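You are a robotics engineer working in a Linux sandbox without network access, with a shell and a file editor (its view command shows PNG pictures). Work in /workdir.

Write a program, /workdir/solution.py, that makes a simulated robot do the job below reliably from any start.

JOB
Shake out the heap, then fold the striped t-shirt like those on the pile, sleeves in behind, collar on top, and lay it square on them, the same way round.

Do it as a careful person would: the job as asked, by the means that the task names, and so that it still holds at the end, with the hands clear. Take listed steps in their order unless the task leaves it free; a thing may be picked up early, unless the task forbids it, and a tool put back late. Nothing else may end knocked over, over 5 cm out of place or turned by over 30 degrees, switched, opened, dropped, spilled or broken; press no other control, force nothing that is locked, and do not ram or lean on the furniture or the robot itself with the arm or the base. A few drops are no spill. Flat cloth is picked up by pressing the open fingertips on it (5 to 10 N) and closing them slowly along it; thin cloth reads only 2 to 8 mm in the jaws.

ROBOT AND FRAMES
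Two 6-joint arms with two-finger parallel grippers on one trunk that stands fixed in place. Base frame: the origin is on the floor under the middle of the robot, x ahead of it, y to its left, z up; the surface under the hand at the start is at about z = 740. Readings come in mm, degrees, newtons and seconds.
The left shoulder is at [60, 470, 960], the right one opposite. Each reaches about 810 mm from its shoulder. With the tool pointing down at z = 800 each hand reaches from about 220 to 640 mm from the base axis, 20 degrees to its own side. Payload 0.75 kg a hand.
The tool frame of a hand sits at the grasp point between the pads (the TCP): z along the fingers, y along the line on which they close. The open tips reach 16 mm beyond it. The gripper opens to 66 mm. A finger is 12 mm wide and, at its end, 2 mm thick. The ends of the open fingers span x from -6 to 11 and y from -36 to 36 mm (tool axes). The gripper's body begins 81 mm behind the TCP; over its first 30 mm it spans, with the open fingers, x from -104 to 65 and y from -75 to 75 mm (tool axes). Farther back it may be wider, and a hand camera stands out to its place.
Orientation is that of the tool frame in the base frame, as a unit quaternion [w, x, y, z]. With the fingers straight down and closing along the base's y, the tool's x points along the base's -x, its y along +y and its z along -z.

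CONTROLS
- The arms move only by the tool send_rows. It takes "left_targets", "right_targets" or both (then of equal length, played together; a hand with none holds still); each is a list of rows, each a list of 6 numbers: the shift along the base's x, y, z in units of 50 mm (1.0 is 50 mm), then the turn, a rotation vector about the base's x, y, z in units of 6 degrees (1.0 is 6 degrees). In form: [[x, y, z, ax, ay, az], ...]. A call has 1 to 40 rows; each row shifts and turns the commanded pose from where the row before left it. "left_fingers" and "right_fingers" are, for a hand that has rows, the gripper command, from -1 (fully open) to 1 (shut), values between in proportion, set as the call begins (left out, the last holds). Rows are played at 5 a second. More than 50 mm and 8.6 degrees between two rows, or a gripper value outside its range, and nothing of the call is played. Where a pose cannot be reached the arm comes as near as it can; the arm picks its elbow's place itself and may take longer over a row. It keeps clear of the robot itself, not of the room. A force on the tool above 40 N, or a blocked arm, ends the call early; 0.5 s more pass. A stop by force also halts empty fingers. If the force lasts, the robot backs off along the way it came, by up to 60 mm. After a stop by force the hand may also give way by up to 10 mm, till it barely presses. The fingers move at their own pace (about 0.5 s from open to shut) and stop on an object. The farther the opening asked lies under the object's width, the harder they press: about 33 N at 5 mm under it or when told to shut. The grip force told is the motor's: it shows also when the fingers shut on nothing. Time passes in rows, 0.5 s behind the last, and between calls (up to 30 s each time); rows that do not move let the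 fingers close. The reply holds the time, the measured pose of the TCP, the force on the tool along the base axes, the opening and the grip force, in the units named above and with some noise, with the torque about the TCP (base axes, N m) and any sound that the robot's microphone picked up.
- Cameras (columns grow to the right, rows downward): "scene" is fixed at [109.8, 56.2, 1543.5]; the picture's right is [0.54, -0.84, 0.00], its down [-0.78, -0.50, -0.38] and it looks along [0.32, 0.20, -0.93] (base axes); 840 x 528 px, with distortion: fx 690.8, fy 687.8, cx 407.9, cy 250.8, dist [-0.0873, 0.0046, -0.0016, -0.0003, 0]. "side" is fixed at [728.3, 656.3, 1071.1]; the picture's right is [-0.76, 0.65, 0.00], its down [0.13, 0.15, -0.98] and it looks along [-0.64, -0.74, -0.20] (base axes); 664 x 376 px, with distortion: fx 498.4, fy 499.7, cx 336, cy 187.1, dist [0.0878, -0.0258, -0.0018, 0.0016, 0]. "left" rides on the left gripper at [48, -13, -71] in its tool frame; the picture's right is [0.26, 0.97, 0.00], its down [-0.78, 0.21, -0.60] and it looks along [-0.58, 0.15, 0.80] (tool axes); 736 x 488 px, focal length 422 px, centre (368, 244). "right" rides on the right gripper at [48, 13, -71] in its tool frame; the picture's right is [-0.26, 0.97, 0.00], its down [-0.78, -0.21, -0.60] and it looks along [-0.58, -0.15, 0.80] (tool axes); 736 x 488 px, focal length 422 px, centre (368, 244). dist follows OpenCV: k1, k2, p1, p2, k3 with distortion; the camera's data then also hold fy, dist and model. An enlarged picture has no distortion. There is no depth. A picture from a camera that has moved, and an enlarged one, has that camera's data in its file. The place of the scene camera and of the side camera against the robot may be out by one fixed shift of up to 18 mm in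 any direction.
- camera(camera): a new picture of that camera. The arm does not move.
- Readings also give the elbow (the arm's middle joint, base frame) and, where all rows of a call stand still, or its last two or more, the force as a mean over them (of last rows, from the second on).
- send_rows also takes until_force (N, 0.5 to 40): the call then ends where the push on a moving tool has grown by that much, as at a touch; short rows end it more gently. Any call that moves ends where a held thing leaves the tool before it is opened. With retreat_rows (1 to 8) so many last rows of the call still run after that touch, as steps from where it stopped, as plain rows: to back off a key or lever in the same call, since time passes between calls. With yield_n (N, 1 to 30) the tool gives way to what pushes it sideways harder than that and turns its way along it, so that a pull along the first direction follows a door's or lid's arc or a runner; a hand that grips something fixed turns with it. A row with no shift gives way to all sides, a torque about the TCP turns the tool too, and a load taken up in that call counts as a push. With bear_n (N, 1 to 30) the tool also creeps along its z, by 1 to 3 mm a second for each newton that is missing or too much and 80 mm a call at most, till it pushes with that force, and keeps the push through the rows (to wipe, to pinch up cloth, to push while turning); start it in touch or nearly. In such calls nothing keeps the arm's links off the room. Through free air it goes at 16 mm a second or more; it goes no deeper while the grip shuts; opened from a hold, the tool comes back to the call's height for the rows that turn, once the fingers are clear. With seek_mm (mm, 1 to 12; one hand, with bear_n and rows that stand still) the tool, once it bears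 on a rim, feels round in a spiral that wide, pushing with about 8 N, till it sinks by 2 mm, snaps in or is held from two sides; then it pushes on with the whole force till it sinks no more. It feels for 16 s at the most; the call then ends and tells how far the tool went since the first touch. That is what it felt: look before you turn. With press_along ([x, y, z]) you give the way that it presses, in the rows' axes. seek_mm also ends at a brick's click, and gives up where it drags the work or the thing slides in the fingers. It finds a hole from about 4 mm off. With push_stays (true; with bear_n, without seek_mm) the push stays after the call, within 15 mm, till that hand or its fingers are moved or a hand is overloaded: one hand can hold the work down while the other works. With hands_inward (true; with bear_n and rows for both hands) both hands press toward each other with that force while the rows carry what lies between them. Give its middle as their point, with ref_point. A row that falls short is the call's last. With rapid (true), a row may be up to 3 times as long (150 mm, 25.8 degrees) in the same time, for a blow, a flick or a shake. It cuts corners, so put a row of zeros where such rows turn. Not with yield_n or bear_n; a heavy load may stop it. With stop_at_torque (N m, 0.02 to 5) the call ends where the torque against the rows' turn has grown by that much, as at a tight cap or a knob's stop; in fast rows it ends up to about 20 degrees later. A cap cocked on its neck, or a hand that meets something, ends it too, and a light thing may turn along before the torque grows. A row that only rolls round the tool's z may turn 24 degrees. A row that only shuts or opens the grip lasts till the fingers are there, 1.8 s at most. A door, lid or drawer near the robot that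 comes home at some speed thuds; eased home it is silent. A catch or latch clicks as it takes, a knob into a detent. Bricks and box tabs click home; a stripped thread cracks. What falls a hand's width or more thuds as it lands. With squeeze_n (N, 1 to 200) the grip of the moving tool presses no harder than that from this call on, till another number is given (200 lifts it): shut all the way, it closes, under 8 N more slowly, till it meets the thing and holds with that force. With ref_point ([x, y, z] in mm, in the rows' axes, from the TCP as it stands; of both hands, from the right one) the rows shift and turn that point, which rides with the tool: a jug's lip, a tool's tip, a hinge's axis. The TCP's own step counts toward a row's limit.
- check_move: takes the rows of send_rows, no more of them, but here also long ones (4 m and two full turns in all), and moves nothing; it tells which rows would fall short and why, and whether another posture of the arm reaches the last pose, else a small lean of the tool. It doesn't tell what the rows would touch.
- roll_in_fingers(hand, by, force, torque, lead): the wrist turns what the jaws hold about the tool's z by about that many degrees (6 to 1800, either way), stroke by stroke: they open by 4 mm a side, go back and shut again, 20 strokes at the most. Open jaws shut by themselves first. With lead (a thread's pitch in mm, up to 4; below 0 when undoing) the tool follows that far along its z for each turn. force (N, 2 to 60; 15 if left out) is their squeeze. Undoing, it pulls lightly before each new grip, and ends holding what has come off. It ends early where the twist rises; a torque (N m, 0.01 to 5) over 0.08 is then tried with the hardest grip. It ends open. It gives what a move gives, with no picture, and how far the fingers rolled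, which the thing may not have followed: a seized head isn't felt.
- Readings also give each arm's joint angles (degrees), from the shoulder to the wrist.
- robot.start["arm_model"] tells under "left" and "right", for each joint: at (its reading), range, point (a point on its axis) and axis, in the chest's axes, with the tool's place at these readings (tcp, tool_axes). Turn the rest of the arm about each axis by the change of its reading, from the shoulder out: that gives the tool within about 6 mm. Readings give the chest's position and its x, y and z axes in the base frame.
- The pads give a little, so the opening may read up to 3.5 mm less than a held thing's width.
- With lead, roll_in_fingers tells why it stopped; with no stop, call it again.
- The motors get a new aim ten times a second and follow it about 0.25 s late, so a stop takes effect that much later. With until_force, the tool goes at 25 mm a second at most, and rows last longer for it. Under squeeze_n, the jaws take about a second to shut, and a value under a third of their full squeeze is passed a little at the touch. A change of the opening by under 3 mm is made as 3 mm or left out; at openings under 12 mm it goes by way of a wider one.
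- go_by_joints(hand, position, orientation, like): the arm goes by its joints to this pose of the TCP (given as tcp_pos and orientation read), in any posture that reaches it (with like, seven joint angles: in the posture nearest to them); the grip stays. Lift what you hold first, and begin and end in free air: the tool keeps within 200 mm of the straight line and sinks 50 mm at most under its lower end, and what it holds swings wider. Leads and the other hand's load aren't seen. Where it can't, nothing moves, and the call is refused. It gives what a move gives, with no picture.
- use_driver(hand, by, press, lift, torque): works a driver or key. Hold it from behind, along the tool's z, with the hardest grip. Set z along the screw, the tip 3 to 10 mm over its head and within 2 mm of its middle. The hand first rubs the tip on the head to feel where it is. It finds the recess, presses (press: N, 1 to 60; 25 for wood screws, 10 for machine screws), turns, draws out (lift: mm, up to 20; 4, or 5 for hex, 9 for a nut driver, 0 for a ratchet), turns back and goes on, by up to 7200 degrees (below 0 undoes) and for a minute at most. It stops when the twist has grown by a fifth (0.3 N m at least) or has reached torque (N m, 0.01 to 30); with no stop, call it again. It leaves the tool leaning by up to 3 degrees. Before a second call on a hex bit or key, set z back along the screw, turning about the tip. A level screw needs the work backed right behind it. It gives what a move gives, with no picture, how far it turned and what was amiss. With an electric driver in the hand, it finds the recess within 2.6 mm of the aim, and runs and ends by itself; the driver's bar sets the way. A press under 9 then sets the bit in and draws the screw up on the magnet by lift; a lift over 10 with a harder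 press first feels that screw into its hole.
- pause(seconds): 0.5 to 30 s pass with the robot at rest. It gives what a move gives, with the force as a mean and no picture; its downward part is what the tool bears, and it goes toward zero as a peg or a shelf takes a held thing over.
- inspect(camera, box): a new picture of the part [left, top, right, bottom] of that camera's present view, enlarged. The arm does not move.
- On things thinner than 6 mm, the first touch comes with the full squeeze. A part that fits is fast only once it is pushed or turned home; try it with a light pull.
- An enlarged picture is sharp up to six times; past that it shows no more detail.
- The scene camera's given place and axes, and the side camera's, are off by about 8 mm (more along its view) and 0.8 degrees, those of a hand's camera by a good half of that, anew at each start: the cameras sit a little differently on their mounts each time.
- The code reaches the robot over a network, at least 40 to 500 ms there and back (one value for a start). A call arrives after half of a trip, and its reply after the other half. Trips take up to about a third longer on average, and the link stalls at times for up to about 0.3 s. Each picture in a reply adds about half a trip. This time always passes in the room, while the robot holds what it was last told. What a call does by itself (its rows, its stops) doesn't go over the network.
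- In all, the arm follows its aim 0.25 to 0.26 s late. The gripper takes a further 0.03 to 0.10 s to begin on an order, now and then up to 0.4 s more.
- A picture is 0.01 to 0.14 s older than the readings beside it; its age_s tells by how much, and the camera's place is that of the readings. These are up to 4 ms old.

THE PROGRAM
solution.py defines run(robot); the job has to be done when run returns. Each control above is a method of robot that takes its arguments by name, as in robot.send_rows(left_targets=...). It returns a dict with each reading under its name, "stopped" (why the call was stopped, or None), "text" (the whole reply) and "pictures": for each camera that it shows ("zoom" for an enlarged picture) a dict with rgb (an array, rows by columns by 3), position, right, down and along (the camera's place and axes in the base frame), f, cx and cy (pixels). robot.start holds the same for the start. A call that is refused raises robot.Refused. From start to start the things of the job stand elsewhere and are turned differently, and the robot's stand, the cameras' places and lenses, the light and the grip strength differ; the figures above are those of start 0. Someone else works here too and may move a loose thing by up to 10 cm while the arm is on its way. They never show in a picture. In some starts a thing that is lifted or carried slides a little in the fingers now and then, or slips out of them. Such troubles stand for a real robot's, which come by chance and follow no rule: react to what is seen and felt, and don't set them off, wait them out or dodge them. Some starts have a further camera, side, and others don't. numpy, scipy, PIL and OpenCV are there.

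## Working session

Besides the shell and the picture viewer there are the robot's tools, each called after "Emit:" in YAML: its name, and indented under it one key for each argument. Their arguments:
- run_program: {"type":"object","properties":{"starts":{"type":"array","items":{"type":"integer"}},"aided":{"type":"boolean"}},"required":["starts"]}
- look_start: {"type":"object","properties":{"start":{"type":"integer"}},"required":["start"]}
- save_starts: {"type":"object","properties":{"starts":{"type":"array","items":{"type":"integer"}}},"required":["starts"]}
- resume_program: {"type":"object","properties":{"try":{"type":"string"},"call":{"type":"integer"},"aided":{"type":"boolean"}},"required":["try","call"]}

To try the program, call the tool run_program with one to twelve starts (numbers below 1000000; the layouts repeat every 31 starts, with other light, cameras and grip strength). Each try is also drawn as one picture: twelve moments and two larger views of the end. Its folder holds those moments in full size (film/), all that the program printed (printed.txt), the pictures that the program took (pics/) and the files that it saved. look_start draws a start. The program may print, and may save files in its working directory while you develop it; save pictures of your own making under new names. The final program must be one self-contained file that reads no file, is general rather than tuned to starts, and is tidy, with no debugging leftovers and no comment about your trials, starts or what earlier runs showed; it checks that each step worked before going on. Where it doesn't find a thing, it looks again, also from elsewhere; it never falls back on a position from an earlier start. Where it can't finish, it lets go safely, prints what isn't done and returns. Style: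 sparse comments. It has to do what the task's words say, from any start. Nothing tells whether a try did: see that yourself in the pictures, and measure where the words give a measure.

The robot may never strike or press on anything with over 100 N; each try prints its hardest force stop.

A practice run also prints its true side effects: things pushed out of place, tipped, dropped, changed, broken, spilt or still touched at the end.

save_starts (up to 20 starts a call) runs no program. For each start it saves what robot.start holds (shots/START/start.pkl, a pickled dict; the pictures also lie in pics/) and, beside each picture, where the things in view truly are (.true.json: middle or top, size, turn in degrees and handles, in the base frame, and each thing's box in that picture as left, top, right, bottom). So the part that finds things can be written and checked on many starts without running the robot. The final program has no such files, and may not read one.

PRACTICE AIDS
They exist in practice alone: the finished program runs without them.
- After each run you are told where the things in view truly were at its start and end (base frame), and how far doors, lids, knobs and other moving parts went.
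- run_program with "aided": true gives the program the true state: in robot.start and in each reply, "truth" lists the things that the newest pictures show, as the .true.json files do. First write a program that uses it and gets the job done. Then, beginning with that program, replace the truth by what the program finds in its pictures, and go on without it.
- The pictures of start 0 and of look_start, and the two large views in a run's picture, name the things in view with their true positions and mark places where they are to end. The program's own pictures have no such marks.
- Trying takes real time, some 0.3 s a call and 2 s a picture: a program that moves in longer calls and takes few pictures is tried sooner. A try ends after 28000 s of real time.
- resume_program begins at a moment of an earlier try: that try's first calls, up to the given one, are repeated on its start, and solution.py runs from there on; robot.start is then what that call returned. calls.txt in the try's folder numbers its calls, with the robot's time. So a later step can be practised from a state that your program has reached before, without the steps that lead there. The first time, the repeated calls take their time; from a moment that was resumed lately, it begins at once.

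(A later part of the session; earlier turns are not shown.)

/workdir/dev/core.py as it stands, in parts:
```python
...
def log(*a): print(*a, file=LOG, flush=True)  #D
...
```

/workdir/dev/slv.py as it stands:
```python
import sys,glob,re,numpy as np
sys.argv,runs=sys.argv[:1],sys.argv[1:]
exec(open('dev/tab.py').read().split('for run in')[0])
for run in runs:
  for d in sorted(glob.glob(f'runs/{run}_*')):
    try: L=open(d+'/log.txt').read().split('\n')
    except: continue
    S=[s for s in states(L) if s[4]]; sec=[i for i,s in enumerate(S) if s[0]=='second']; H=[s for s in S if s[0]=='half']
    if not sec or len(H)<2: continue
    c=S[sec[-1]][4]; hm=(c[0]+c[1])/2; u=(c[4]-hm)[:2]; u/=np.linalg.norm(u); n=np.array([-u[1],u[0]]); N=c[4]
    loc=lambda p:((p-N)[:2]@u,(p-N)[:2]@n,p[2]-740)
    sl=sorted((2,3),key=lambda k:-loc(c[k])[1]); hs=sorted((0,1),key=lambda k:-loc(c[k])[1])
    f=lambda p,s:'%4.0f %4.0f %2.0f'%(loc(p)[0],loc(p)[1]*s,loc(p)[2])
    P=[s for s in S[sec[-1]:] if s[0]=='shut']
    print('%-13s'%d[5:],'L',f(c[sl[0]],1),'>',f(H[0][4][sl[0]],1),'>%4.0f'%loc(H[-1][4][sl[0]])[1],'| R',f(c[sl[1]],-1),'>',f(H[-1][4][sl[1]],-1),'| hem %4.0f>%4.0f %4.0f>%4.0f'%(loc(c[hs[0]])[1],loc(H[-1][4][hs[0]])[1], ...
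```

```bash
cd /workdir; for s in 151 152 153 154 155 156 158 166 176 177; do echo "== $s"; grep -E "^  (aim|marks|off)|^BUNDLE" runs/029_start$s/log.txt | tr '\n' '|' | sed "s/  / /g; s/marks//g; s/'//g; s/| aim/\n aim/g; s/|BUNDLE/\n B/"; echo; done; python3 dev/slv.py 029; SC=0.42 python3 dev/show2.py 029 151,152,153,154,155,156,158,166,176,177 second,strip,bundle,bundle:side 2
```

```text
== 151

== 152
 aim 1 0|  {left: 11, right: -10, collar: -6} end 121| off [ 6. -6.]
 aim 1 6|  {left: 11, right: -14, collar: -5} end 121| off [ 2. -5.]
 B (338,240 @7.6) fit [-4. -4.] -8 x -115.0 120.0 y -110.0 106.0 fill 0.83|
== 153
 aim 10 0|  {left: 2, right: 12, collar: 1} end 110| off [7. 7.]
 aim 3 -7|  {left: 2, right: 4, collar: -5} end 116| off [3. 3.]
 B (355,214 @10.1) fit [2. 1.] 1 x -114.0 115.0 y -94.0 97.0 fill 0.88|
== 154
 aim 10 0|  {left: -5, right: 10, collar: 13} end 110| off [3. 3.]
 B (342,227 @-0.1) fit [-15. -11.] 14 x -123.0 111.0 y -92.0 90.0 fill 0.85|
== 155
 aim 1 0|  {left: 21, right: 7, collar: 11} end 114| off [17. 11.]
 aim -7 -11|  {left: 1, right: -15, collar: -14} end 112| off [ -1. -14.]
 aim -6 2|  {left: 5, right: -3, collar: 1} end 115| off [1. 1.]
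 B (344,246 @3.3) fit [4. 3.] 3 x -111.0 116.0 y -99.0 101.0 fill 0.85|
== 156
 aim 10 0|  {right: 10} end 110| off [10. 10.]
 aim -0 -10|  {right: -5} end 108| off [-5. -5.]
 B (344,224 @0.4) fit [ 1. -8.] 3 x -114.0 111.0 y -100.0 86.0 fill 0.66|
== 158
 aim 1 0|  {right: 25} end 80| off [25. 25.]
 aim -15 -25|  {right: 9} end 90| off [9. 9.]
 aim -24 -34|  {right: -7} end 101| off [-7. -7.]
 B (395,229 @-2.5) fit [ 1. -2.] -6 x -118.0 104.0 y -105.0 91.0 fill 0.64|
== 166
 aim 10 0|  {left: 12, right: 6, collar: -2} end 118| off [12. 6.]
 aim -2 -6|  {left: 8, right: -12, collar: -11} end 121| off [ 6. -11.]
 aim -8 5|  {left: 11, right: -11, collar: -5} end 122| off [ 5. -5.]
 B (332,224 @8.7) fit [ 4. -6.] -6 x -114.0 125.0 y -108.0 105.0 fill 0.81|
== 176
 aim -2 0|  {left: 3, right: -7, collar: -11} end 105| off [ 3. -7.]
 aim -2 7|  {left: 2, right: -4, collar: -12} end 104| off [ 2. -4.]
 B (360,222 @11.2) fit [ 9. -3.] 4 x -108.0 106.0 y -99.0 96.0 fill 0.87|
== 177
 aim 10 0|  {left: 20, right: 3, collar: 3} end 106| off [19. 3.]
 aim -9 -3|  {left: 10, right: -4, collar: 0} end 112| off [ 6. -0.]
 B (350,223 @4.3) fit [1. 7.] 1 x -113.0 114.0 y -100.0 104.0 fill 0.89|
029_start151  L -111  172  1 > -102  -13  1 > -13 | R  -96  147  1 > -119   80  1 | hem  140>  -1  140>   3 | w [3.8, 2.6] [5.4, 5.1]
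029_start152  L -128  186 11 > -104   -3 11 >  -2 | R -115  161  1 > -101   38  1 | hem  142>   6  142>  55 | w [2.7, 5.2] [2.9, 3.9]
029_start153  L -110  205  5 >  -96   22  3 >  24 | R -118  171  6 > -120   52  7 | hem  135>  56  135>   2 | w [5.7, 6.5] [3.4, 1.9]
029_start154  L -120  189 10 > -130    8  5 >  -3 | R  -90  147  1 >  -97   36  1 | hem  155>  30  155>  18 | w [3.2, 2.6] [7.3, 1.9]
029_start155  L -119  195 13 > -104   -3  6 >  -8 | R  -77  159  1 >  -87  -14  9 | hem  130>  22  130>  13 | w [5.1, 4.7] [6.6, 2.7]
029_start156  L -113  184  2 >  -92   13  1 >  11 | R -115  155  1 >  -79   38  1 | hem  144>   6  144>  16 | w [5.1, 3.5] [6.4, 2.2]
029_start158  L  -99  153  1 > -110    6  1 >   3 | R -131  133  6 > -108   53  8 | hem  151>  57  151>  21 | w [4.2, 5.2] [3.4, 2.3]
029_start166  L  -96  204  9 > -113   16  9 >  14 | R -101  142  8 > -120   50 10 | hem  147>  28  147>  15 | w [3.8, 3.2] [6.4, 2.0]
029_start176  L -129  185 10 > -104  -12  7 > -15 | R -118  152  4 > -109   41  6 | hem  146>  27  146>  17 | w [3.9, 5.3] [1.8, 2.1]
029_start177  L -123  201  1 > -125   53  1 >  53 | R -113  140  1 > -101   35  1 | hem  145>  34  145>  29 | w [5.1, 3.0] [5.4, 1.9]
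```

View /workdir/view/m.jpg

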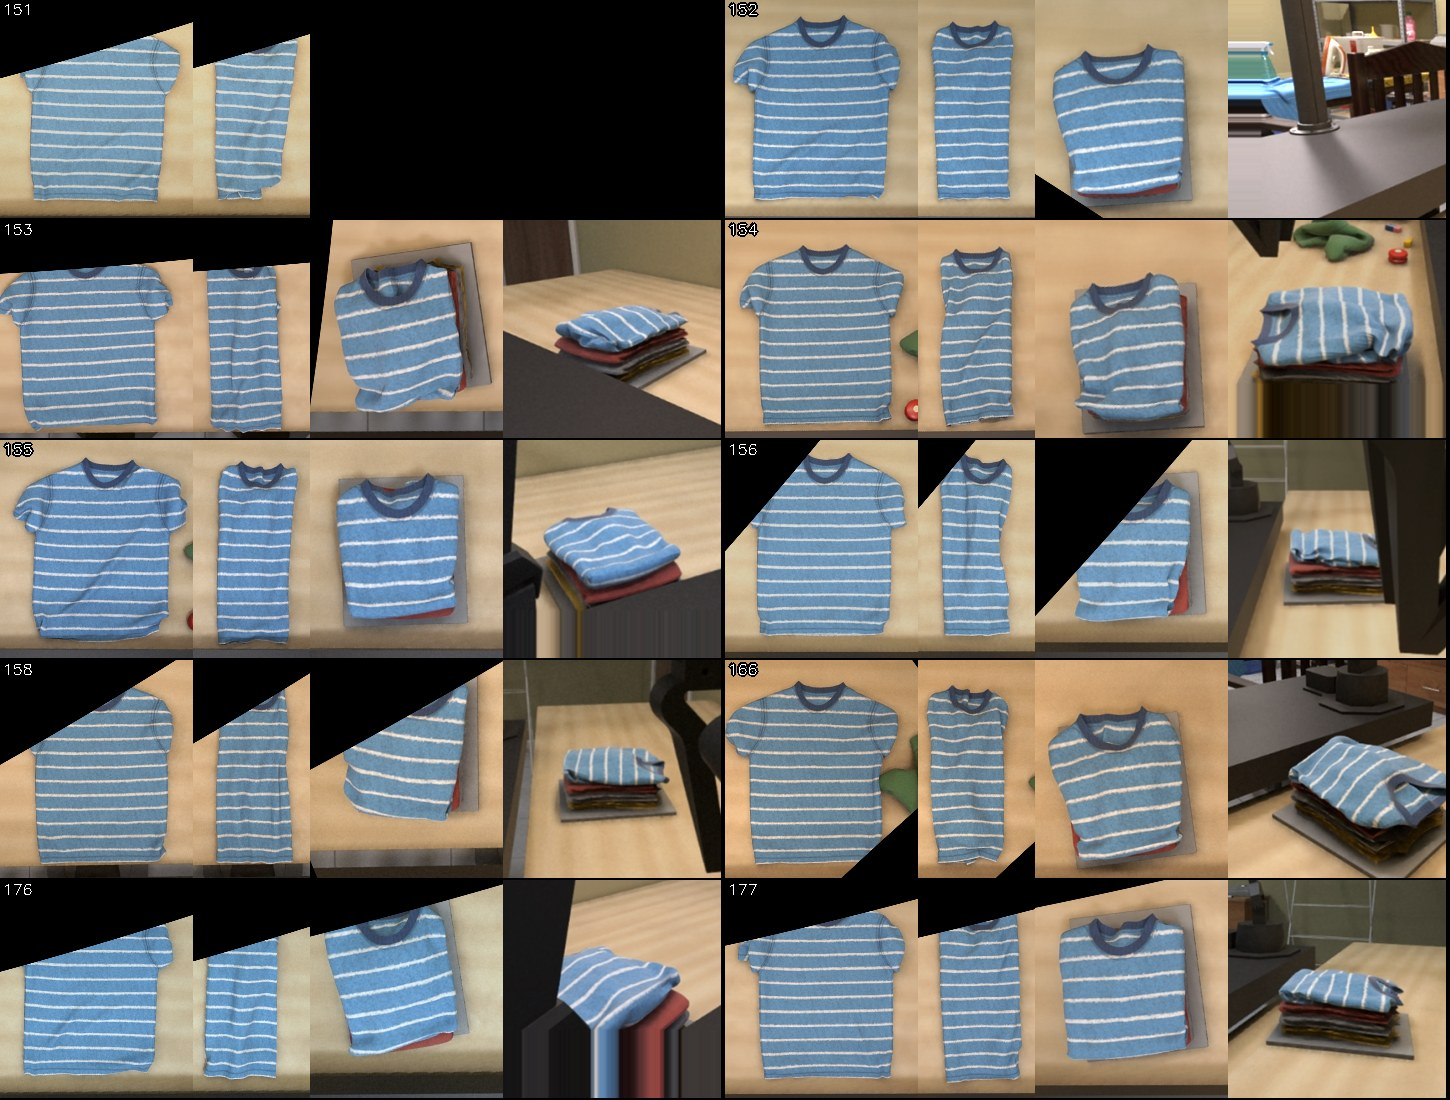

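```bash
cd /workdir; f(){ sed -E 's/real=[0-9]+ //; s/np.float64//g; s/array//g' | cut -c1-230; }; echo 151; grep -n "" runs/029_start151/log.txt | sed -n '/strip t=/,$p' | grep -v "^[0-9]*:    hem" | f | head -30; echo; echo 162; cat runs/029_start162/log.txt | f | head -40; echo 153;  cat runs/029_start153/log.txt | f | sed -n '/^heap/,/TROUBLE/p' | head -12
```

```text
151
51:strip t=105.2 l:[ 330.  561. 1085.] e[0. 1. 5.] F[-10.  -5.  -9.] w21.8 r:[ 328. -562. 1077.] e[-2. -2. -3.] F[ 3. -2. -3.] w22.1
53:  pile None (402,432 @28.1) ([395.0, 439.0, 801.0], 25.0)
54:  push (402,432 @28.1) travel -79 turn -24 drift 0 offset 70 -> (423,355 @4.0)
55:pushed t=115.6 l:[484. 475. 747.] e[-2.  6.  1.] F[-14.   2.   8.] w65.9 r:[ 329. -562. 1079.] e[-1. -2. -1.] F[ 2. -1. -2.] w22.1
57:  pile None (432,361 @0.9) ([425.0, 360.0, 801.0], 3.0)
58:  push (432,361 @0.9) travel -136 turn 3 drift -45 offset 33 -> (392,224 @4.0)
59:pushed t=132.0 l:[413. 338. 742.] e[-4.  4. -4.] F[ 5.  1. -1.] w65.9 r:[ 328. -562. 1081.] e[-2. -2.  1.] F[ 2. -1.  0.] w22.1
61:  pile None (420,231 @8.8) ([413.0, 228.0, 801.0], 11.0)
62:  outline (643,-1 @-3.4) hem 220.0 last 530.0 [ 71.  79.  86.  91. -57.] [ -73.  -82.  -92.  -97. -101.]
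63:  grips {'left': (([421.,  66., 740.]), (86.57518674662666, -5)), 'right': (([414., -42., 740.]), (-93.42481325337334, -28))}
64:press t=144.6 l:[422.  65. 743.] e[ 2. -1. 10.] F[-5.  6. 15.] w61.6 r:[415. -45. 743.] e[ 1. -3. 10.] F[4. 2. 8.] w61.9
66:shut t=150.2 l:[424.  64. 742.] e[ 4. -3.  9.] F[ 2. -0. 15.] w7.4 r:[415. -45. 742.] e[ 1. -3.  9.] F[4. 2. 8.] w5.0
68:up t=153.1 l:[ 471.   56. 1040.] e[  1.  -1. -35.] F[-2. -1. -8.] w6.7 r:[ 467.  -37. 1051.] e[  2.   2. -24.] F[-2.  0. -7.] w3.0
70:!! t=156.7 l:[ 532.  270. 1073.] e[-1. -6. 28.] F[-7. -3. -8.] w6.7 r:[ 533.  172. 1085.] e[-5. -8. 40.] F[-1. -1.  3.] w3.0
71:    ['right hand out of reach, approached as far as the arm can: row 12 (row 12: the arm is stretched; short by 8.0 mm and 6.0 degrees)']
73:TROUBLE stack a move was cut short (out of reach)
74:!! t=157.6 l:[ 530.  242. 1078.] e[241. 193. 309.] F[-13.   4.  -7.] w6.7 r:[ 534.  171. 1083.] e[244. 220. 302.] F[ 1.  2. -3.] w3.0
75:    ['right hand out of reach, approached as far as the arm can: row 1 (row 1: the arm is stretched; short by 36.0 mm and 0.0 degrees)']
77:!! t=160.9 l:[ 531.  241. 1079.] e[ 1. -2.  1.] F[-11.   2.  -6.] w44.6 r:[ 535.  170. 1080.] e[ 2. -1. -3.] F[-1. -2.  6.] w44.8
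78:    ['right hand out of reach, approached as far as the arm can: row 1 (row 1: the arm is stretched; short by 1.0 mm and 5.0 degrees)']
80:TROUBLE stack the shirt is not in sight
81:  push (420,231 @8.8) travel 138 turn 0 drift 23 offset -19 -> (422,371 @8.8)
82:pushed t=189.4 l:[414. 252. 741.] e[-5. -9. -5.] F[ 11. -15.   3.] w65.4 r:[ 331. -561. 1073.] e[ 1. -1. -7.] F[ 6. -0.  3.] w44.8
84:  pile None (401,368 @11.8) ([395.0, 368.0, 801.0], 14.0)
85:  push (401,368 @11.8) travel 60 turn 16 drift 20 offset 25 -> (399,431 @28.1)
86:pushed t=207.8 l:[470. 333. 741.] e[ -2. -14.  -5.] F[ 16. -10.  -1.] w65.3 r:[ 331. -560. 1074.] e[ 1. -0. -6.] F[ 3. -1.  0.] w44.8
88:  pile None (389,421 @27.7) ([385.0, 423.0, 801.0], 31.0)
89:  pile None (389,421 @27.7) ([385.0, 423.0, 801.0], 31.0)
90:  back (401,432 @28.1) reckoned (389,421 @27.7) seen (389,421 @27.7)
91:end t=217.8 l:[ 332.  558. 1072.] e[ 2. -2. -8.] F[ 9.  1. -0.] w65.8 r:[ 331. -560. 1074.] e[ 1. -0. -6.] F[ 2. -1.  0.] w44.8

162
  pile None (384,272 @-1.7) ([373.0, 262.0, 801.0], 0.0)
  push (384,272 @-1.7) travel 113 turn 2 drift -36 offset 39 -> (350,385 @-0.0)
pushed t=13.6 l:[385. 273. 741.] e[-4. -4. -5.] F[ 10. -13.  -1.] w65.7 r:[ 332. -560. 1078.] e[ 2. -0. -2.] F[ 3. -1. -2.] w66.1
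    hem [419. -89. 741.] [491. -78. 741.] slv [ 551. -178.  741.] [440.  -7. 741.] neck [ 582. -101.  745.] 0.2 851.0
  pile None (349,392 @2.7) ([339.0, 381.0, 801.0], 4.0)
heap t=21.2 l:[ 330.  560. 1075.] e[ 0.  0. -5.] F[-6. -4. -9.] w66.1 r:[ 332. -560. 1079.] e[ 2. -0. -1.] F[ 2. -1. -1.] w66.1
    hem [419. -89. 741.] [491. -78. 741.] slv [ 551. -178.  741.] [440.  -7. 741.] neck [ 582. -101.  745.] 0.2 851.0
  ends {'left': ([434.,  16., 740.]), 'right': ([ 562., -196.,  740.])} ((-442.0), (322.0)) 27256
  peek left [434.  16. 740.] [-8. -1.  0.]
  peek right [ 562. -196.  740.] [-11.  13.   0.]
  grips {'left': (([442.,  -6., 740.]), (-53.91081190642525, 20)), 'right': (([ 538., -160.,  740.]), (113.50421465442501, 20))}
press t=27.5 l:[440.   0. 739.] e[-2.  6.  6.] F[-18.  22.  22.] w39.9 r:[ 538. -160.  746.] e[-0.  0. 13.] F[-17.  -8.  15.] w39.5
    hem [419. -89. 741.] [491. -78. 741.] slv [ 560. -172.  740.] [440.  -7. 741.] neck [ 582. -101.  745.] 0.2 851.0
!! t=28.3 l:[445.   3. 739.] e[3. 9. 6.] F[-4.  5. -0.] w10.3 r:[ 540. -158.  747.] e[ 1.  1. 14.] F[-12.  -5.   0.] w2.3
    ['stopped in row 1 (left hand): the force on the tool passed its limit at 40 N (the readings are from after the stop); the commanded pose is now the measured one']
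    hem [419. -89. 741.] [491. -78. 741.] slv [ 546. -177.  740.] [449.  -3. 748.] neck [ 582. -101.  745.] 0.2 851.0
TROUBLE shake_out a move was cut short (stopped in row 1 (left hand): the force on the tool passed its limit at 40 N (the readings are from after the stop); the commanded pose is now the measured one)
heap t=42.8 l:[ 329.  559. 1079.] e[-1. -1. -1.] F[ 1. -1.  3.] w45.2 r:[ 332. -561. 1073.] e[ 2. -1. -7.] F[12. -2.  7.] w45.2
    hem [419. -89. 741.] [491. -78. 741.] slv [ 563. -170.  741.] [442.  -7. 749.] neck [ 584. -100.  745.] 0.2 850.0
  ends {'left': ([436.,  16., 740.]), 'right': ([ 576., -188.,  740.])} ((-442.0), (322.0)) 26544
  peek left [436.  16. 740.] [-9. -6.  0.]
  peek right [ 576. -188.  740.] [-7. 12.  0.]
  grips {'left': (([442., -11., 740.]), (-52.573257117390995, 20)), 'right': (([ 553., -155.,  740.]), (97.42975189146257, 20))}
!! t=49.2 l:[439.  -6. 739.] e[-3.  5.  6.] F[-7.  9.  1.] w39.9 r:[ 555. -154.  747.] e[ 2.  1. 14.] F[-8. -3.  3.] w39.9
    ['stopped in row 6 (left hand): the force on the tool passed its limit at 40 N (the readings are from after the stop); the commanded pose is now the measured one']
    hem [419. -89. 741.] [491. -78. 741.] slv [ 570. -166.  740.] [443.  -7. 748.] neck [ 584. -100.  745.] 0.2 850.0
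TROUBLE shake_out a move was cut short (stopped in row 6 (left hand): the force on the tool passed its limit at 40 N (the readings are from after the stop); the commanded pose is now the measured one)
heap t=62.4 l:[ 329.  559. 1079.] e[-1. -1. -1.] F[ 0. -1.  4.] w44.8 r:[ 332. -561. 1073.] e[ 2. -1. -7.] F[10. -2.  6.] w44.8
    hem [419. -89. 741.] [491. -78. 741.] slv [ 569. -167.  741.] [442.  -7. 749.] neck [585. -99. 745.] 0.2 850.0
  ends {'left': ([436.,  16., 740.]), 'right': ([ 576., -182.,  740.])} ((-442.0), (322.0)) 26312
  peek left [436.  16. 740.] [-9. -6.  0.]
  peek right [ 576. -182.  740.] [ 1. 16.  0.]
  grips {'left': (([443., -10., 740.]), (-50.27172503664607, 20)), 'right': (([ 560., -146.,  740.]), (91.15976919147727, 20))}
press t=68.5 l:[440.  -5. 740.] e[-3.  5.  7.] F[-19.  24.  23.] w39.9 r:[ 562. -144.  747.] e[ 2.  2. 14.] F[-11.  -6.  18.] w39.1
    hem [419. -89. 741.] [491. -78. 741.] slv [ 576. -162.  740.] [442.  -7. 748.] neck [586. -98. 745.] 0.2 849.0
!! t=69.3 l:[444.  -2. 739.] e[1. 8. 6.] F[0. 1. 1.] w10.3 r:[ 565. -144.  748.] e[ 6.  2. 15.] F[8. 4. 2.] w8.7
    ['stopped in row 1 (left hand): the force on the tool passed its limit at 40 N (the readings are from after the stop); the commanded pose is now the measured one']
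    hem [419. -89. 741.] [491. -79. 741.] slv [ 565. -163.  740.] [446.  -5. 750.] neck [586. -98. 745.] 0.2 849.0
TROUBLE shake_out a move was cut short (stopped in row 1 (left hand): the force on the tool passed its limit at 40 N (the readings are from after the stop); the commanded pose is now the measured one)
  push (349,392 @2.7) travel -120 turn -4 drift 33 offset -23 -> (384,272 @-1.7)
153
heap t=21.2 l:[ 329.  560. 1073.] e[-1.  0. -7.] F[-5. -2. -8.] w66.1 r:[ 329. -560. 1084.] e[-1. -0.  4.] F[-3.  2. -1.] w66.1
    hem [ 397. -141.  741.] [ 469. -148.  741.] slv [ 502. -260.  741.] [438. -66. 741.] neck [ 552. -194.  745.] 0.21 851.0
  ends {'left': ([414., -44., 740.]), 'right': ([ 484., -278.,  740.])} ((-438.0), (320.0)) 27776
  peek left [414. -44. 740.] [13. -5.  0.]
  peek right [ 484. -278.  740.] [13.  1.  0.]
  grips {'left': (([437., -73., 740.]), (-67.65556471095641, 30)), 'right': (([ 492., -251.,  740.]), (101.66920868298403, 20))}
!! t=28.1 l:[436. -71. 741.] e[-1.  1.  8.] F[ 2. -4.  2.] w39.5 r:[ 492. -250.  750.] e[ 0.  1. 17.] F[-3. -0.  3.] w39.9
    ['stopped in row 6 (left hand): the force on the tool passed its limit at 40 N (the readings are from after the stop); the commanded pose is now the measured one']
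    hem [ 397. -141.  741.] [ 469. -148.  741.] slv [ 507. -257.  740.] [440. -67. 741.] neck [ 552. -194.  745.] 0.2 851.0
TROUBLE shake_out a move was cut short (stopped in row 6 (left hand): the force on the tool passed its limit at 40 N (the readings are from after the stop); the commanded pose is now the measured one)
heap t=41.9 l:[ 329.  559. 1079.] e[-1. -1. -1.] F[-1. -0.  1.] w44.8 r:[ 332. -561. 1073.] e[ 2. -1. -7.] F[10. -2.  6.] w44.8
    hem [ 397. -141.  741.] [ 469. -148.  741.] slv [ 508. -257.  741.] [439. -67. 741.] neck [ 552. -194.  745.] 0.2 851.0
```

```bash
cd /workdir; f(){ sed -E 's/real=[0-9]+ //; s/np.float64//g; s/array//g' | cut -c1-230; }; echo 159; cat runs/029_start159/log.txt | f | head -36; for s in 152 153 154 156 166 176; do echo $s; grep -E "^  (push|pile|back|shift)|^pushed|^!!" runs/029_start$s/log.txt | f | sed -E 's/ r:.*//'; done
```

```text
159
  pile None (385,511 @-17.3) ([385.0, 489.0, 801.0], -16.0)
heap t=4.7 l:[ 331.  559. 1075.] e[ 1. -1. -5.] F[ 1. -0. -7.] w65.9 r:[ 331. -556. 1085.] e[1. 4. 5.] F[-8.  4. -8.] w65.9
    hem [355. 141. 741.] [425. 160. 741.] slv [497.  68. 741.] [366. 225. 741.] neck [519. 149. 745.] 0.2 851.0
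  ends {'left': ([348., 262., 740.]), 'right': ([498.,  70., 740.])} ((-218.0), (420.0)) 30608
  grips {'left': (([483.,  96., 740.]), (-59.67411471378554, 0))}
press t=9.8 l:[484.  95. 744.] e[ 1. -1. 11.] F[ 4. -3. 12.] w40.2 r:[ 331. -557. 1086.] e[1. 3. 6.] F[-6.  3. -5.] w65.9
    hem [355. 141. 742.] [427. 157. 741.] slv [496.  68. 741.] [366. 225. 741.] neck [521. 148. 745.] 0.2 842.0
shut t=12.2 l:[482.  93. 743.] e[-1. -3. 10.] F[-16.  13.  12.] w4.6 r:[ 331. -557. 1086.] e[1. 3. 6.] F[-5.  3. -3.] w65.9
    hem [355. 140. 742.] [429. 155. 741.] slv [505.  74. 743.] [366. 225. 741.] neck [522. 147. 745.] 0.2 838.0
  peek left [348. 262. 740.] [ -2. -26.   0.]
  peek right [463.  -7. 740.] [-15.   6.   0.]
  grips {'left': (([362., 216., 740.]), (-50.82430214063204, 20)), 'right': (([443.,  24., 740.]), (96.07363557107614, 28))}
press t=29.4 l:[365. 213. 746.] e[ 3. -2. 13.] F[-6.  5. 17.] w39.7 r:[440.  23. 746.] e[-2. -1. 13.] F[-14. -15.  12.] w39.8
    hem [352. 131. 741.] [434. 108. 741.] slv [467.   3. 740.] [367. 221. 741.] neck [525. 144. 742.] 0.25 830.0
shut t=31.6 l:[369. 215. 746.] e[ 7. -1. 13.] F[-7.  5. 14.] w2.9 r:[443.  23. 745.] e[ 0. -1. 12.] F[-7. -8.  9.] w4.2
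    hem [352. 131. 741.] [433. 108. 741.] slv [451.   1. 740.] [366. 220. 740.] neck [525. 144. 742.] 0.24 830.0
laid t=42.5 l:[527. 200. 769.] e[-8. -5. -3.] F[-16.   5.   2.] w2.9 r:[ 525. -202.  775.] e[-10.   3.   3.] F[-16.  -5.   2.] w3.8
    hem [385. -84. 748.] [ 448. -105.  742.] slv [ 522. -228.  760.] [527. 208. 765.] neck [513. -24. 742.] 0.31 791.0
first t=48.9 l:[ 331.  559. 1074.] e[ 1. -1. -6.] F[ 2. -1. -8.] w50.2 r:[ 331. -560. 1079.] e[ 1. -0. -1.] F[-1.  0. -8.] w50.2
    hem [386. -84. 748.] [ 447. -104.  742.] slv [ 523. -224.  742.] [534. 196. 753.] neck [513. -23. 742.] 0.32 796.0
  corners {'left': ([512., 204., 740.]), 'right': ([ 499., -191.,  740.])} 46188.0 ((-220.0), (422.0))
  peek left [512. 204. 740.] [ -3. -26.   0.]
  peek right [ 499. -191.  740.] [-3. -7.  0.]
TROUBLE spread the hem does not lie open
first t=68.4 l:[ 331.  561. 1075.] e[ 1.  1. -5.] F[6. 2. 5.] w45.0 r:[ 332. -561. 1073.] e[ 2. -1. -7.] F[12. -5.  8.] w45.0
    hem [386. -84. 748.] [ 447. -104.  742.] slv [ 523. -224.  742.] [534. 196. 753.] neck [513. -23. 742.] 0.32 796.0
  corners {'left': ([512., 205., 740.]), 'right': ([ 499., -191.,  740.])} 46188.0 ((-220.0), (422.0))
  peek left [512. 205. 740.] [ -4. -26.   0.]
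  peek right [ 499. -191.  740.] [  0. -11.   0.]
TROUBLE spread the hem does not lie open
first t=87.7 l:[ 331.  561. 1070.] e[  1.   1. -10.] F[ 2.  2. -4.] w45.0 r:[ 330. -559. 1072.] e[ 0.  1. -8.] F[-2.  2. -8.] w45.0
    hem [386. -84. 748.] [ 447. -104.  742.] slv [ 523. -224.  742.] [534. 196. 753.] neck [513. -23. 742.] 0.32 796.0
  corners {'left': ([512., 206., 740.]), 'right': ([ 499., -191.,  740.])} 46196.0 ((-220.0), (422.0))
  peek left [512. 206. 740.] [ -4. -27.   0.]
  peek right [ 499. -191.  740.] [  1. -12.   0.]
TROUBLE spread the hem does not lie open
152
  pile None (313,408 @26.2) ([333.0, 418.0, 801.0], 29.0)
  shift [ 5. 10.]
  pile None (318,418 @26.4) ([333.0, 418.0, 801.0], 29.0)
  push (318,418 @26.4) travel -74 turn -22 drift 0 offset 70 -> (337,347 @4.0)
pushed t=120.3 l:[397. 464. 748.] e[-2.  4.  2.] F[-11.   1.   8.] w66.0
  pile None (350,358 @6.4) ([351.0, 351.0, 801.0], 10.0)
  push (350,358 @6.4) travel -121 turn -2 drift -17 offset 20 -> (345,236 @4.0)
pushed t=136.0 l:[353. 349. 742.] e[-5.  4. -4.] F[-8.  4.  7.] w66.0
  pile None (338,240 @7.6) ([338.0, 242.0, 801.0], 4.0)
  push (338,240 @7.6) travel 119 turn 0 drift 13 offset -13 -> (335,360 @7.6)
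pushed t=196.9 l:[334. 245. 743.] e[-3. -5. -3.] F[  7. -14.   0.] w65.8
  push (335,360 @7.6) travel 61 turn 19 drift 0 offset 70 -> (318,418 @26.2)
pushed t=211.2 l:[427. 343. 742.] e[-1. -8. -4.] F[ 13. -13.   1.] w65.8
  pile None (317,409 @26.2) ([304.0, 414.0, 801.0], 23.0)
  back (318,418 @26.2) reckoned (318,418 @26.2) seen (317,409 @26.2)
153
  pile None (388,310 @3.6) ([402.0, 305.0, 801.0], 6.0)
  push (388,310 @3.6) travel 75 turn -4 drift -20 offset 19 -> (366,385 @0.0)
pushed t=13.6 l:[383. 267. 741.] e[-2. -9. -5.] F[  8. -14.   2.] w66.1
  pile None (374,385 @-0.9) ([385.0, 381.0, 801.0], 2.0)
!! t=28.1 l:[436. -71. 741.] e[-1.  1.  8.] F[ 2. -4.  2.] w39.5
  shift [ 13. -10.]
  pile None (387,375 @-0.9) ([385.0, 381.0, 801.0], 2.0)
  push (387,375 @-0.9) travel -156 turn 5 drift -46 offset 26 -> (345,218 @4.0)
pushed t=147.4 l:[361. 334. 741.] e[-2.  6. -5.] F[1. 5. 3.] w66.1
  pile None (355,214 @10.1) ([355.0, 225.0, 801.0], 8.0)
  push (355,214 @10.1) travel 124 turn -3 drift 41 offset -44 -> (377,343 @6.8)
pushed t=214.5 l:[343. 221. 741.] e[-4. -9. -5.] F[  6. -16.   3.] w65.7
  push (377,343 @6.8) travel -45 turn -3 drift 15 offset -21 -> (396,300 @3.6)
pushed t=228.9 l:[366. 411. 741.] e[-2.  4. -5.] F[-9.  4.  6.] w65.7
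  pile None (375,293 @3.6) ([369.0, 300.0, 801.0], 8.0)
  back (401,300 @3.6) reckoned (396,300 @3.6) seen (375,293 @3.6)
154
  pile None (287,508 @-6.7) ([320.0, 524.0, 801.0], -11.0)
  shift [11.  5.]
  pile None (298,513 @-6.7) ([320.0, 524.0, 801.0], -11.0)
  push (298,513 @-6.7) travel -35 turn 11 drift 0 offset -17 -> (298,477 @4.0)
pushed t=129.2 l:[270. 582. 743.] e[-4. -2. -3.] F[ 8.  9. -7.] w65.8
  pile None (293,451 @4.4) ([314.0, 465.0, 801.0], 0.0)
  push (293,451 @4.4) travel -239 turn -0 drift 35 offset -11 -> (345,216 @4.0)
!! t=147.2 l:[317. 377. 742.] e[-10.  53.  -4.] F[ 7. -4.  0.] w65.8
  pile None (345,271 @-0.6) ([347.0, 267.0, 801.0], 1.0)
  push (345,271 @-0.6) travel -55 turn 5 drift -1 offset -17 -> (345,216 @4.0)
pushed t=171.8 l:[316. 331. 743.] e[-4.  8. -3.] F[-12.  15.  14.] w65.4
  pile None (342,227 @-0.1) ([344.0, 222.0, 801.0], 1.0)
  push (342,227 @-0.1) travel 282 turn -7 drift -61 offset 19 -> (298,513 @-6.7)
pushed t=231.6 l:[307. 392. 741.] e[  3. -10.  -5.] F[  5. -18.   8.] w65.7
  pile None (345,498 @-6.7) ([363.0, 496.0, 801.0], -13.0)
  back (298,513 @-6.7) reckoned (298,513 @-6.7) seen (345,498 @-6.7)
156
  pile None None ([328.0, 321.0, 801.0], -22.0)
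  pile [ 380.  520. 1150.] (310,312 @-26.0) ([328.0, 321.0, 801.0], -22.0)
  pile [ 310.  312. 1091.] (306,310 @-21.2) ([328.0, 321.0, 801.0], -22.0)
  push (306,310 @-21.2) travel 73 turn 21 drift -14 offset 80 -> (306,385 @0.0)
pushed t=23.6 l:[380. 271. 743.] e[-6. -6. -3.] F[  8. -11.  -3.] w65.9
  pile None None ([333.0, 386.0, 801.0], -6.0)
  pile [ 380.  520. 1150.] (314,373 @-6.7) ([333.0, 386.0, 801.0], -6.0)
  pile [ 314.  373. 1091.] (313,374 @-3.6) ([333.0, 386.0, 801.0], -6.0)
  shift [-11.   4.]
  pile None None ([333.0, 386.0, 801.0], -6.0)
  pile [ 380.  520. 1150.] (313,371 @-4.0) ([333.0, 386.0, 801.0], -6.0)
  pile [ 313.  371. 1091.] (313,374 @-3.6) ([333.0, 386.0, 801.0], -6.0)
  push (313,374 @-3.6) travel -162 turn 8 drift 31 offset -33 -> (345,212 @4.0)
!! t=185.1 l:[294. 376. 742.] e[-11.  59.  -4.] F[-2. -0. -0.] w65.9
  pile None (354,276 @-1.8) ([349.0, 265.0, 801.0], 0.0)
  push (354,276 @-1.8) travel -64 turn 6 drift -10 offset -3 -> (345,212 @4.0)
pushed t=213.2 l:[331. 324. 743.] e[-4.  4. -3.] F[-6.  5.  2.] w65.9
  pile None (344,224 @0.4) None
  push (344,224 @0.4) travel 118 turn -11 drift -39 offset 17 -> (315,345 @-10.4)
pushed t=282.9 l:[309. 230. 742.] e[-2. -5. -4.] F[  7. -14.  -1.] w65.9
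  push (315,345 @-10.4) travel -36 turn -11 drift 1 offset 67 -> (306,310 @-21.2)
pushed t=299.6 l:[404. 391. 743.] e[-3.  4. -3.] F[-10.   4.   4.] w65.9
  pile [ 310.  312. 1091.] (292,301 @-21.2) ([313.0, 303.0, 801.0], -20.0)
  back (306,310 @-21.2) reckoned (306,310 @-21.2) seen (292,301 @-21.2)
166
  pile None (315,612 @-7.3) ([325.0, 598.0, 801.0], -4.0)
  shift [  7. -10.]
  pile None (321,601 @-7.2) ([325.0, 598.0, 801.0], -4.0)
  push (321,601 @-7.2) travel -37 turn 11 drift 0 offset -40 -> (320,564 @4.0)
pushed t=121.6 l:[274. 674. 742.] e[ 0.  4. -4.] F[ 6. 15. -1.] w65.8
  pile None (322,563 @2.0) ([324.0, 560.0, 801.0], 4.0)
  push (322,563 @2.0) travel -340 turn 2 drift 5 offset -3 -> (345,224 @4.0)
pushed t=139.7 l:[330. 335. 743.] e[-4.  3. -3.] F[-9.  5.  6.] w65.9
  pile None (332,224 @8.7) ([333.0, 229.0, 801.0], 5.0)
  push (332,224 @8.7) travel 323 turn 0 drift 39 offset -14 -> (322,549 @8.7)
pushed t=217.2 l:[324. 432. 742.] e[-1. -7. -4.] F[ 11. -10.  -2.] w65.8
  push (322,549 @8.7) travel 53 turn -16 drift -0 offset -32 -> (322,601 @-7.3)
pushed t=230.0 l:[277. 493. 743.] e[ 1. -5. -3.] F[  6. -14.   7.] w65.9
  pile None (294,594 @-7.3) ([289.0, 607.0, 801.0], -1.0)
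  back (322,601 @-7.3) reckoned (322,601 @-7.3) seen (294,594 @-7.3)
176
  pile None (397,487 @-32.5) ([380.0, 468.0, 801.0], -30.0)
  shift [-10. -15.]
  pile None (388,472 @-32.4) ([380.0, 468.0, 801.0], -30.0)
  push (388,472 @-32.4) travel -120 turn 36 drift 0 offset -70 -> (358,355 @4.0)
pushed t=122.1 l:[279. 464. 741.] e[-2.  5. -5.] F[ 8.  8. -2.] w66.0
  pile None (365,355 @5.4) ([360.0, 357.0, 801.0], 2.0)
  push (365,355 @5.4) travel -131 turn -1 drift -31 offset 29 -> (345,222 @4.0)
pushed t=138.3 l:[360. 335. 744.] e[-6.  3. -2.] F[-9.  5.  5.] w66.0
  pile None (360,222 @11.2) ([354.0, 226.0, 801.0], 8.0)
  push (360,222 @11.2) travel 106 turn 0 drift 22 offset -24 -> (361,330 @11.2)
pushed t=201.2 l:[355. 212. 741.] e[-4. -7. -5.] F[  7. -15.   2.] w65.8
  push (361,330 @11.2) travel 144 turn -44 drift 0 offset -43 -> (388,472 @-32.5)
pushed t=216.3 l:[290. 401. 741.] e[-3. -3. -5.] F[ 6. -6. -5.] w66.0
  pile None (376,476 @-32.5) ([356.0, 495.0, 801.0], -22.0)
  back (388,472 @-32.5) reckoned (388,472 @-32.5) seen (376,476 @-32.5)
```

```bash
cd /workdir; cat > dev/pushfit.py <<'E'
import glob,re,sys,numpy as np
np.set_printoptions(suppress=True,precision=2,linewidth=200)
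def nums(s): return np.array([float(x) for x in re.findall(r'-?\d+\.?\d*',s)])
R=[]
for run in sys.argv[1:]:
  for d in sorted(glob.glob(f'runs/{run}_*')):
    try: L=[l for l in open(d+'/log.txt') if re.match(r'  (pile|push) |pushed|!!|BUNDLE',l)]
    except: continue
    st=False
    for i,l in enumerate(L):
        if l.startswith('BUNDLE'): st=True
        if not l.startswith('  push ') or i+2>=len(L) or not L[i+1].startswith('pushed') or not L[i+2].startswith('  pile') or not L[i-1].startswith('  pile'): continue
        tr=[re.search(r'\(\[(.*)\], (.*)\)',x) for x in (L[i-1],L[i+2])]
        if not all(tr): continue
        (a,aa),(b,ba)=[(nums(t.group(1))[:2],float(t.group(2))-1) for t in tr]
        n=nums(l); est=n[:3]; travel,turn,drift,off=n[3:7]; goal=n[7:10]
        m=np.radians((aa+ba)/2); dd=(b-a)@[np.cos(m),np.sin(m)]; tt=(b-a)@[-np.sin(m),np.cos(m)]
        R.append((travel,turn,drift,off,tt,ba-aa,dd,ba-goal[2],*(b-goal[:2]),*(a-est[:2]),aa-est[2],st,int(run)))
R=np.array(R); R=R[np.argsort(R[:,0])]
print('travel turn drift off | got travel turn drift | end err ang x y | start err x y ang')
for r in R: print('%5.0f %4.0f %4.0f %4.0f | %5.0f %4.0f %4.0f | %3.0f %4.0f %4.0f | %4.0f %4.0f %3.0f  %d %d'%tuple(r))
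for name,m in (('in',R[:,0]<0),('out',R[:,0]>0)):
    r=R[m]; A=np.c_[r[:,2],abs(r[:,0])/100,r[:,1],np.ones(len(r))]
    for lab,y in (('drift',r[:,6]),('angle err',r[:,7])):
        c=np.linalg.lstsq(A,y,rcond=None)[0]; print(name,lab,'~ drift,|travel|/100,turn,1:',c,'sd %.1f'%np.std(y-A@c))
E
python3 dev/pushfit.py 026 027 029
```

```text
travel turn drift off | got travel turn drift | end err ang x y | start err x y ang
 -353    1   11   -4 |  -349   -1  -12 |   0  -17    7 |   -1    4   2  0 26
 -340    2    5   -3 |  -331    1  -11 |   0  -12    5 |    2   -3   1  0 29
 -336   -5  -10    7 |  -342   -3   -6 |  -1  -11    6 |   -2   12  -3  0 26
 -327   -2  -31   12 |  -311   -4  -31 |  -1    2    6 |    3  -10   1  0 26
 -298    4  -48   15 |  -292    3  -52 |   1  -11    4 |  -14   -1   2  0 26
 -294   -0  -72   28 |  -267   -6  -58 |  -5   -6    7 |   -8  -23   1  0 29
 -286   -0   16   -6 |  -287   -4   16 |  -6  -21    3 |    1    4  -2  0 26
 -274    4  -41   13 |  -258   -3  -42 |  -5   -7    7 |   -1  -10   2  0 27
 -235   -4   10   -1 |  -217   -8   10 |  -4  -13    5 |   -5  -12   0  0 26
 -222   -1   14   -6 |  -224   -3    9 |  -5  -19    2 |    1    4  -3  0 27
 -220    3  -52   23 |  -213    4  -49 |   2   -4    4 |  -14   -2   2  0 27
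 -197   -6  -65   45 |  -194    0  -51 |   3    1    5 |  -13    1  -3  0 26
 -192    5   46  -34 |  -193   -1   26 |  -5  -12    0 |   15    1   2  0 27
 -165   -4    8   -0 |  -154   -7   -1 |  -3  -23   -1 |   -9  -12   0  0 27
 -158   -2  -22   19 |  -147   -2  -21 |   2    2    7 |   -3   -4   2  0 29
 -156    5  -46   26 |  -154    6  -41 |   3   10    7 |   -2    6   2  0 29
 -151    4    4   -9 |  -145   -1  -11 |  -3  -24    0 |   -8   -6   2  0 27
 -148    3    2   -6 |  -136   -2   -8 |  -3  -12    3 |   -1   -9   2  0 26
 -137    4    2   -9 |  -150   -2    3 | -11  -22   -1 |   -2   11  -5  0 27
 -136    3  -45   33 |  -130    8  -26 |   6   21    4 |   -7   -1   1  0 29
 -131   -1  -31   29 |  -130    6  -15 |   3    9    4 |   -5    2  -4  0 29
 -121   -2  -17   20 |  -107   -6  -24 |  -1   -7    6 |    1   -7   3  0 29
 -120   36    0  -70 |  -112   32    9 |  -3    2    2 |   -8   -4   1  0 29
 -119   24    6  -53 |   -97   26   10 |   0   11    5 |    4  -16  -2  0 27
 -119   24   11  -58 |   -93   25   22 |  -1   17    9 |    3  -14  -2  0 26
  -95    4    5  -16 |   -86    0   -6 |  -3  -12    1 |    0   -8   1  0 27
  -89    1  -30   34 |  -107    1  -11 |  -7   25   -4 |   19   11  -7  0 27
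  -86   26    0  -70 |  -107   21    8 |  -9  -10   -7 |   -2   13  -4  0 26
  -86   26    0  -70 |  -106   21    8 |  -9  -11   -6 |   -3   13  -4  0 27
  -79  -24    0   70 |   -84  -22   11 |  -2    2    5 |   -7    7  -4  0 29
  -74  -22    0   70 |   -69  -19   -4 |   5   14    4 |   15    0   2  0 29
  -70   21    0  -70 |   -60   17    5 |  -2   -2    4 |   -9   -5   2  0 26
  -68   21    0  -70 |   -63   17    4 |  -2  -11    2 |  -16   -3   2  0 27
  -67    0   -9   15 |   -62   -1   -6 |   1   -6    5 |  -11    0   2  0 27
  -67  -20    0   70 |   -61  -17   -0 |   4   -1    2 |   -2   -5   1  0 29
  -64    7  -21   11 |   -69   -2  -26 |  -7  -14    7 |   -5    7   2  0 27
  -64    8   15  -55 |   -64    2   -1 |  -3  -14    1 |    2    0   3  0 27
  -55    5   -1  -17 |   -45    0   -3 |  -4   -1    6 |    2   -4   1  0 29
  -52   16    0  -64 |   -44   12    2 |  -2   -5    1 |   -8   -7   2  0 27
  -43  -13    0   70 |   -38  -11   -0 |   3    5   -5 |    5  -10   1  0 26
  -38   11    0  -68 |   -43    7   -5 |  -2  -20   -4 |  -15    1   2  0 27
  -37   11    0  -40 |   -38    8   -0 |  -1    4   -4 |    4   -3   2  0 29
  -37   11    0  -68 |   -40    7   -3 |  -2  -19   -2 |  -16    1   2  0 26
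  -35   11    0  -17 |   -59   11    1 |  -5   16  -12 |   22   11  -5  0 29
  -31   10    0  -32 |   -41    9    1 |  -4   12   -6 |   14    4  -4  0 27
  -30    9    0  -53 |   -38    8    1 |   2   -2    0 |   -3    9   3  0 26
  -29    9    0  -64 |   -21    4    1 |  -3    1   -1 |   -1   -9   2  0 27
  -27    8    0  -40 |   -30    7    1 |   1   11    0 |    9    2   2  0 26
  -27    8    0  -62 |   -20    6    2 |  -1    1   -2 |   -1   -9   1  0 26
  -21    1   -7   25 |    -1   -1    0 |  -2   10    8 |    3  -12   0  0 26
  -20    1   -7   21 |    -3    0   -1 |  -2    9    5 |    3  -12  -1  0 26
  -17    2   -6   13 |     0    0    0 |  -2    9    5 |    4  -12  -0  0 26
   23    1   -8   48 |    10    1   -0 |  -4    0   -2 |   -2   13  -4  0 27
   34   -7  -11   -7 |    33   -6   -4 |   2   -2   -9 |   -9   -6   1  0 27
   38   -2  -13   26 |    32    3  -17 |   1  -16   -4 |  -13    2  -4  0 26
   40   -3   -1  -17 |    53   -6    8 |   0   -5   12 |  -14    0   3  0 27
   43   -0  -14   38 |    28   -2   -6 |  -6    2   -6 |   -2   12  -4  0 27
   44   -7   15  -73 |    30   -6    8 |  -5   13   -8 |   19    6  -6  0 26
   59   16  -20   80 |    55   13  -10 |  -7   37  -10 |   23   -5  -4  0 29
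   60   16   20   25 |    55   17   11 |   2  -14   -8 |   -6    0   1  0 29
   60   16  -20   80 |    54   13  -13 |  -7   28  -10 |   16   -4  -4  0 27
   63   22  -14   80 |    58   17   -8 |  -3   -7   -6 |  -12    0   2  0 26
   63   16   -9   73 |    55   13   -9 |  -7   20  -11 |   16   -4  -4  0 26
   63   22  -14   80 |    61   17   -5 |  -3   -4   -4 |  -12    0   2  0 27
   73   21  -14   80 |    64   16  -12 |  -7   27    1 |   22   11  -2  0 29
   75   -4  -20   19 |    77   -4  -13 |   1   19   -4 |   14   -5   1  0 29
   84   -3    2  -12 |    84   -4    6 |   1   29    4 |   27    4   2  0 26
   99  -22  -21  -27 |   102  -23  -15 |  -1   11  -10 |    4  -12  -0  0 26
  105   -5  -35   26 |    83  -10  -18 |  -9   18  -17 |   -1   11  -4  0 27
  113    2  -36   39 |   120    4  -32 |   3  -11   -4 |  -11  -10   1  0 29
  158    8   -2   13 |   155    4    6 |  -2    0  -10 |   -9   -7   1  0 27
  158    0   11   -8 |   154   -5   20 |  -2   11  -11 |    3   -6   3  0 27
  208    0   15   -8 |   201  -11   25 |  -9   35  -21 |   14   -8   2  0 27
  262    0   32  -14 |   256   -1  -10 |  -5  -16   -2 |    5    5  -4  0 27
  265    3   34  -12 |   271   -3   28 |  -4   -1   -5 |    0  -11   2  0 27
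in drift ~ drift,|travel|/100,turn,1: [ 0.73 -3.45  0.12  2.38] sd 6.7
in angle err ~ drift,|travel|/100,turn,1: [-0.04 -0.52 -0.11 -0.99] sd 3.1
out drift ~ drift,|travel|/100,turn,1: [ 0.66 -2.   -0.02  2.89] sd 8.6
out angle err ~ drift,|travel|/100,turn,1: [ 0.03 -1.84 -0.1  -0.79] sd 3.4
```

```bash
cd /workdir; H=260 C="(430,0,760)" R=620 python3 dev/spy.py 029 159 heap:scene,first:scene; cp view/m.jpg view/a.jpg; python3 - <<'E'
import cv2,glob,numpy as np
def first_last(s):
    f=sorted(glob.glob(f'/workdir/runs/029_start{s}/pics/*_scene.png')); return [cv2.resize(cv2.imread(x),(420,264),interpolation=cv2.INTER_AREA) for x in (f[1],f[-1])]
rows=[np.hstack(first_last(152)+first_last(154)),np.hstack(first_last(166)+first_last(159))]
cv2.imwrite('/workdir/view/m.jpg',np.vstack(rows))
E
```

```text
(no output)
```

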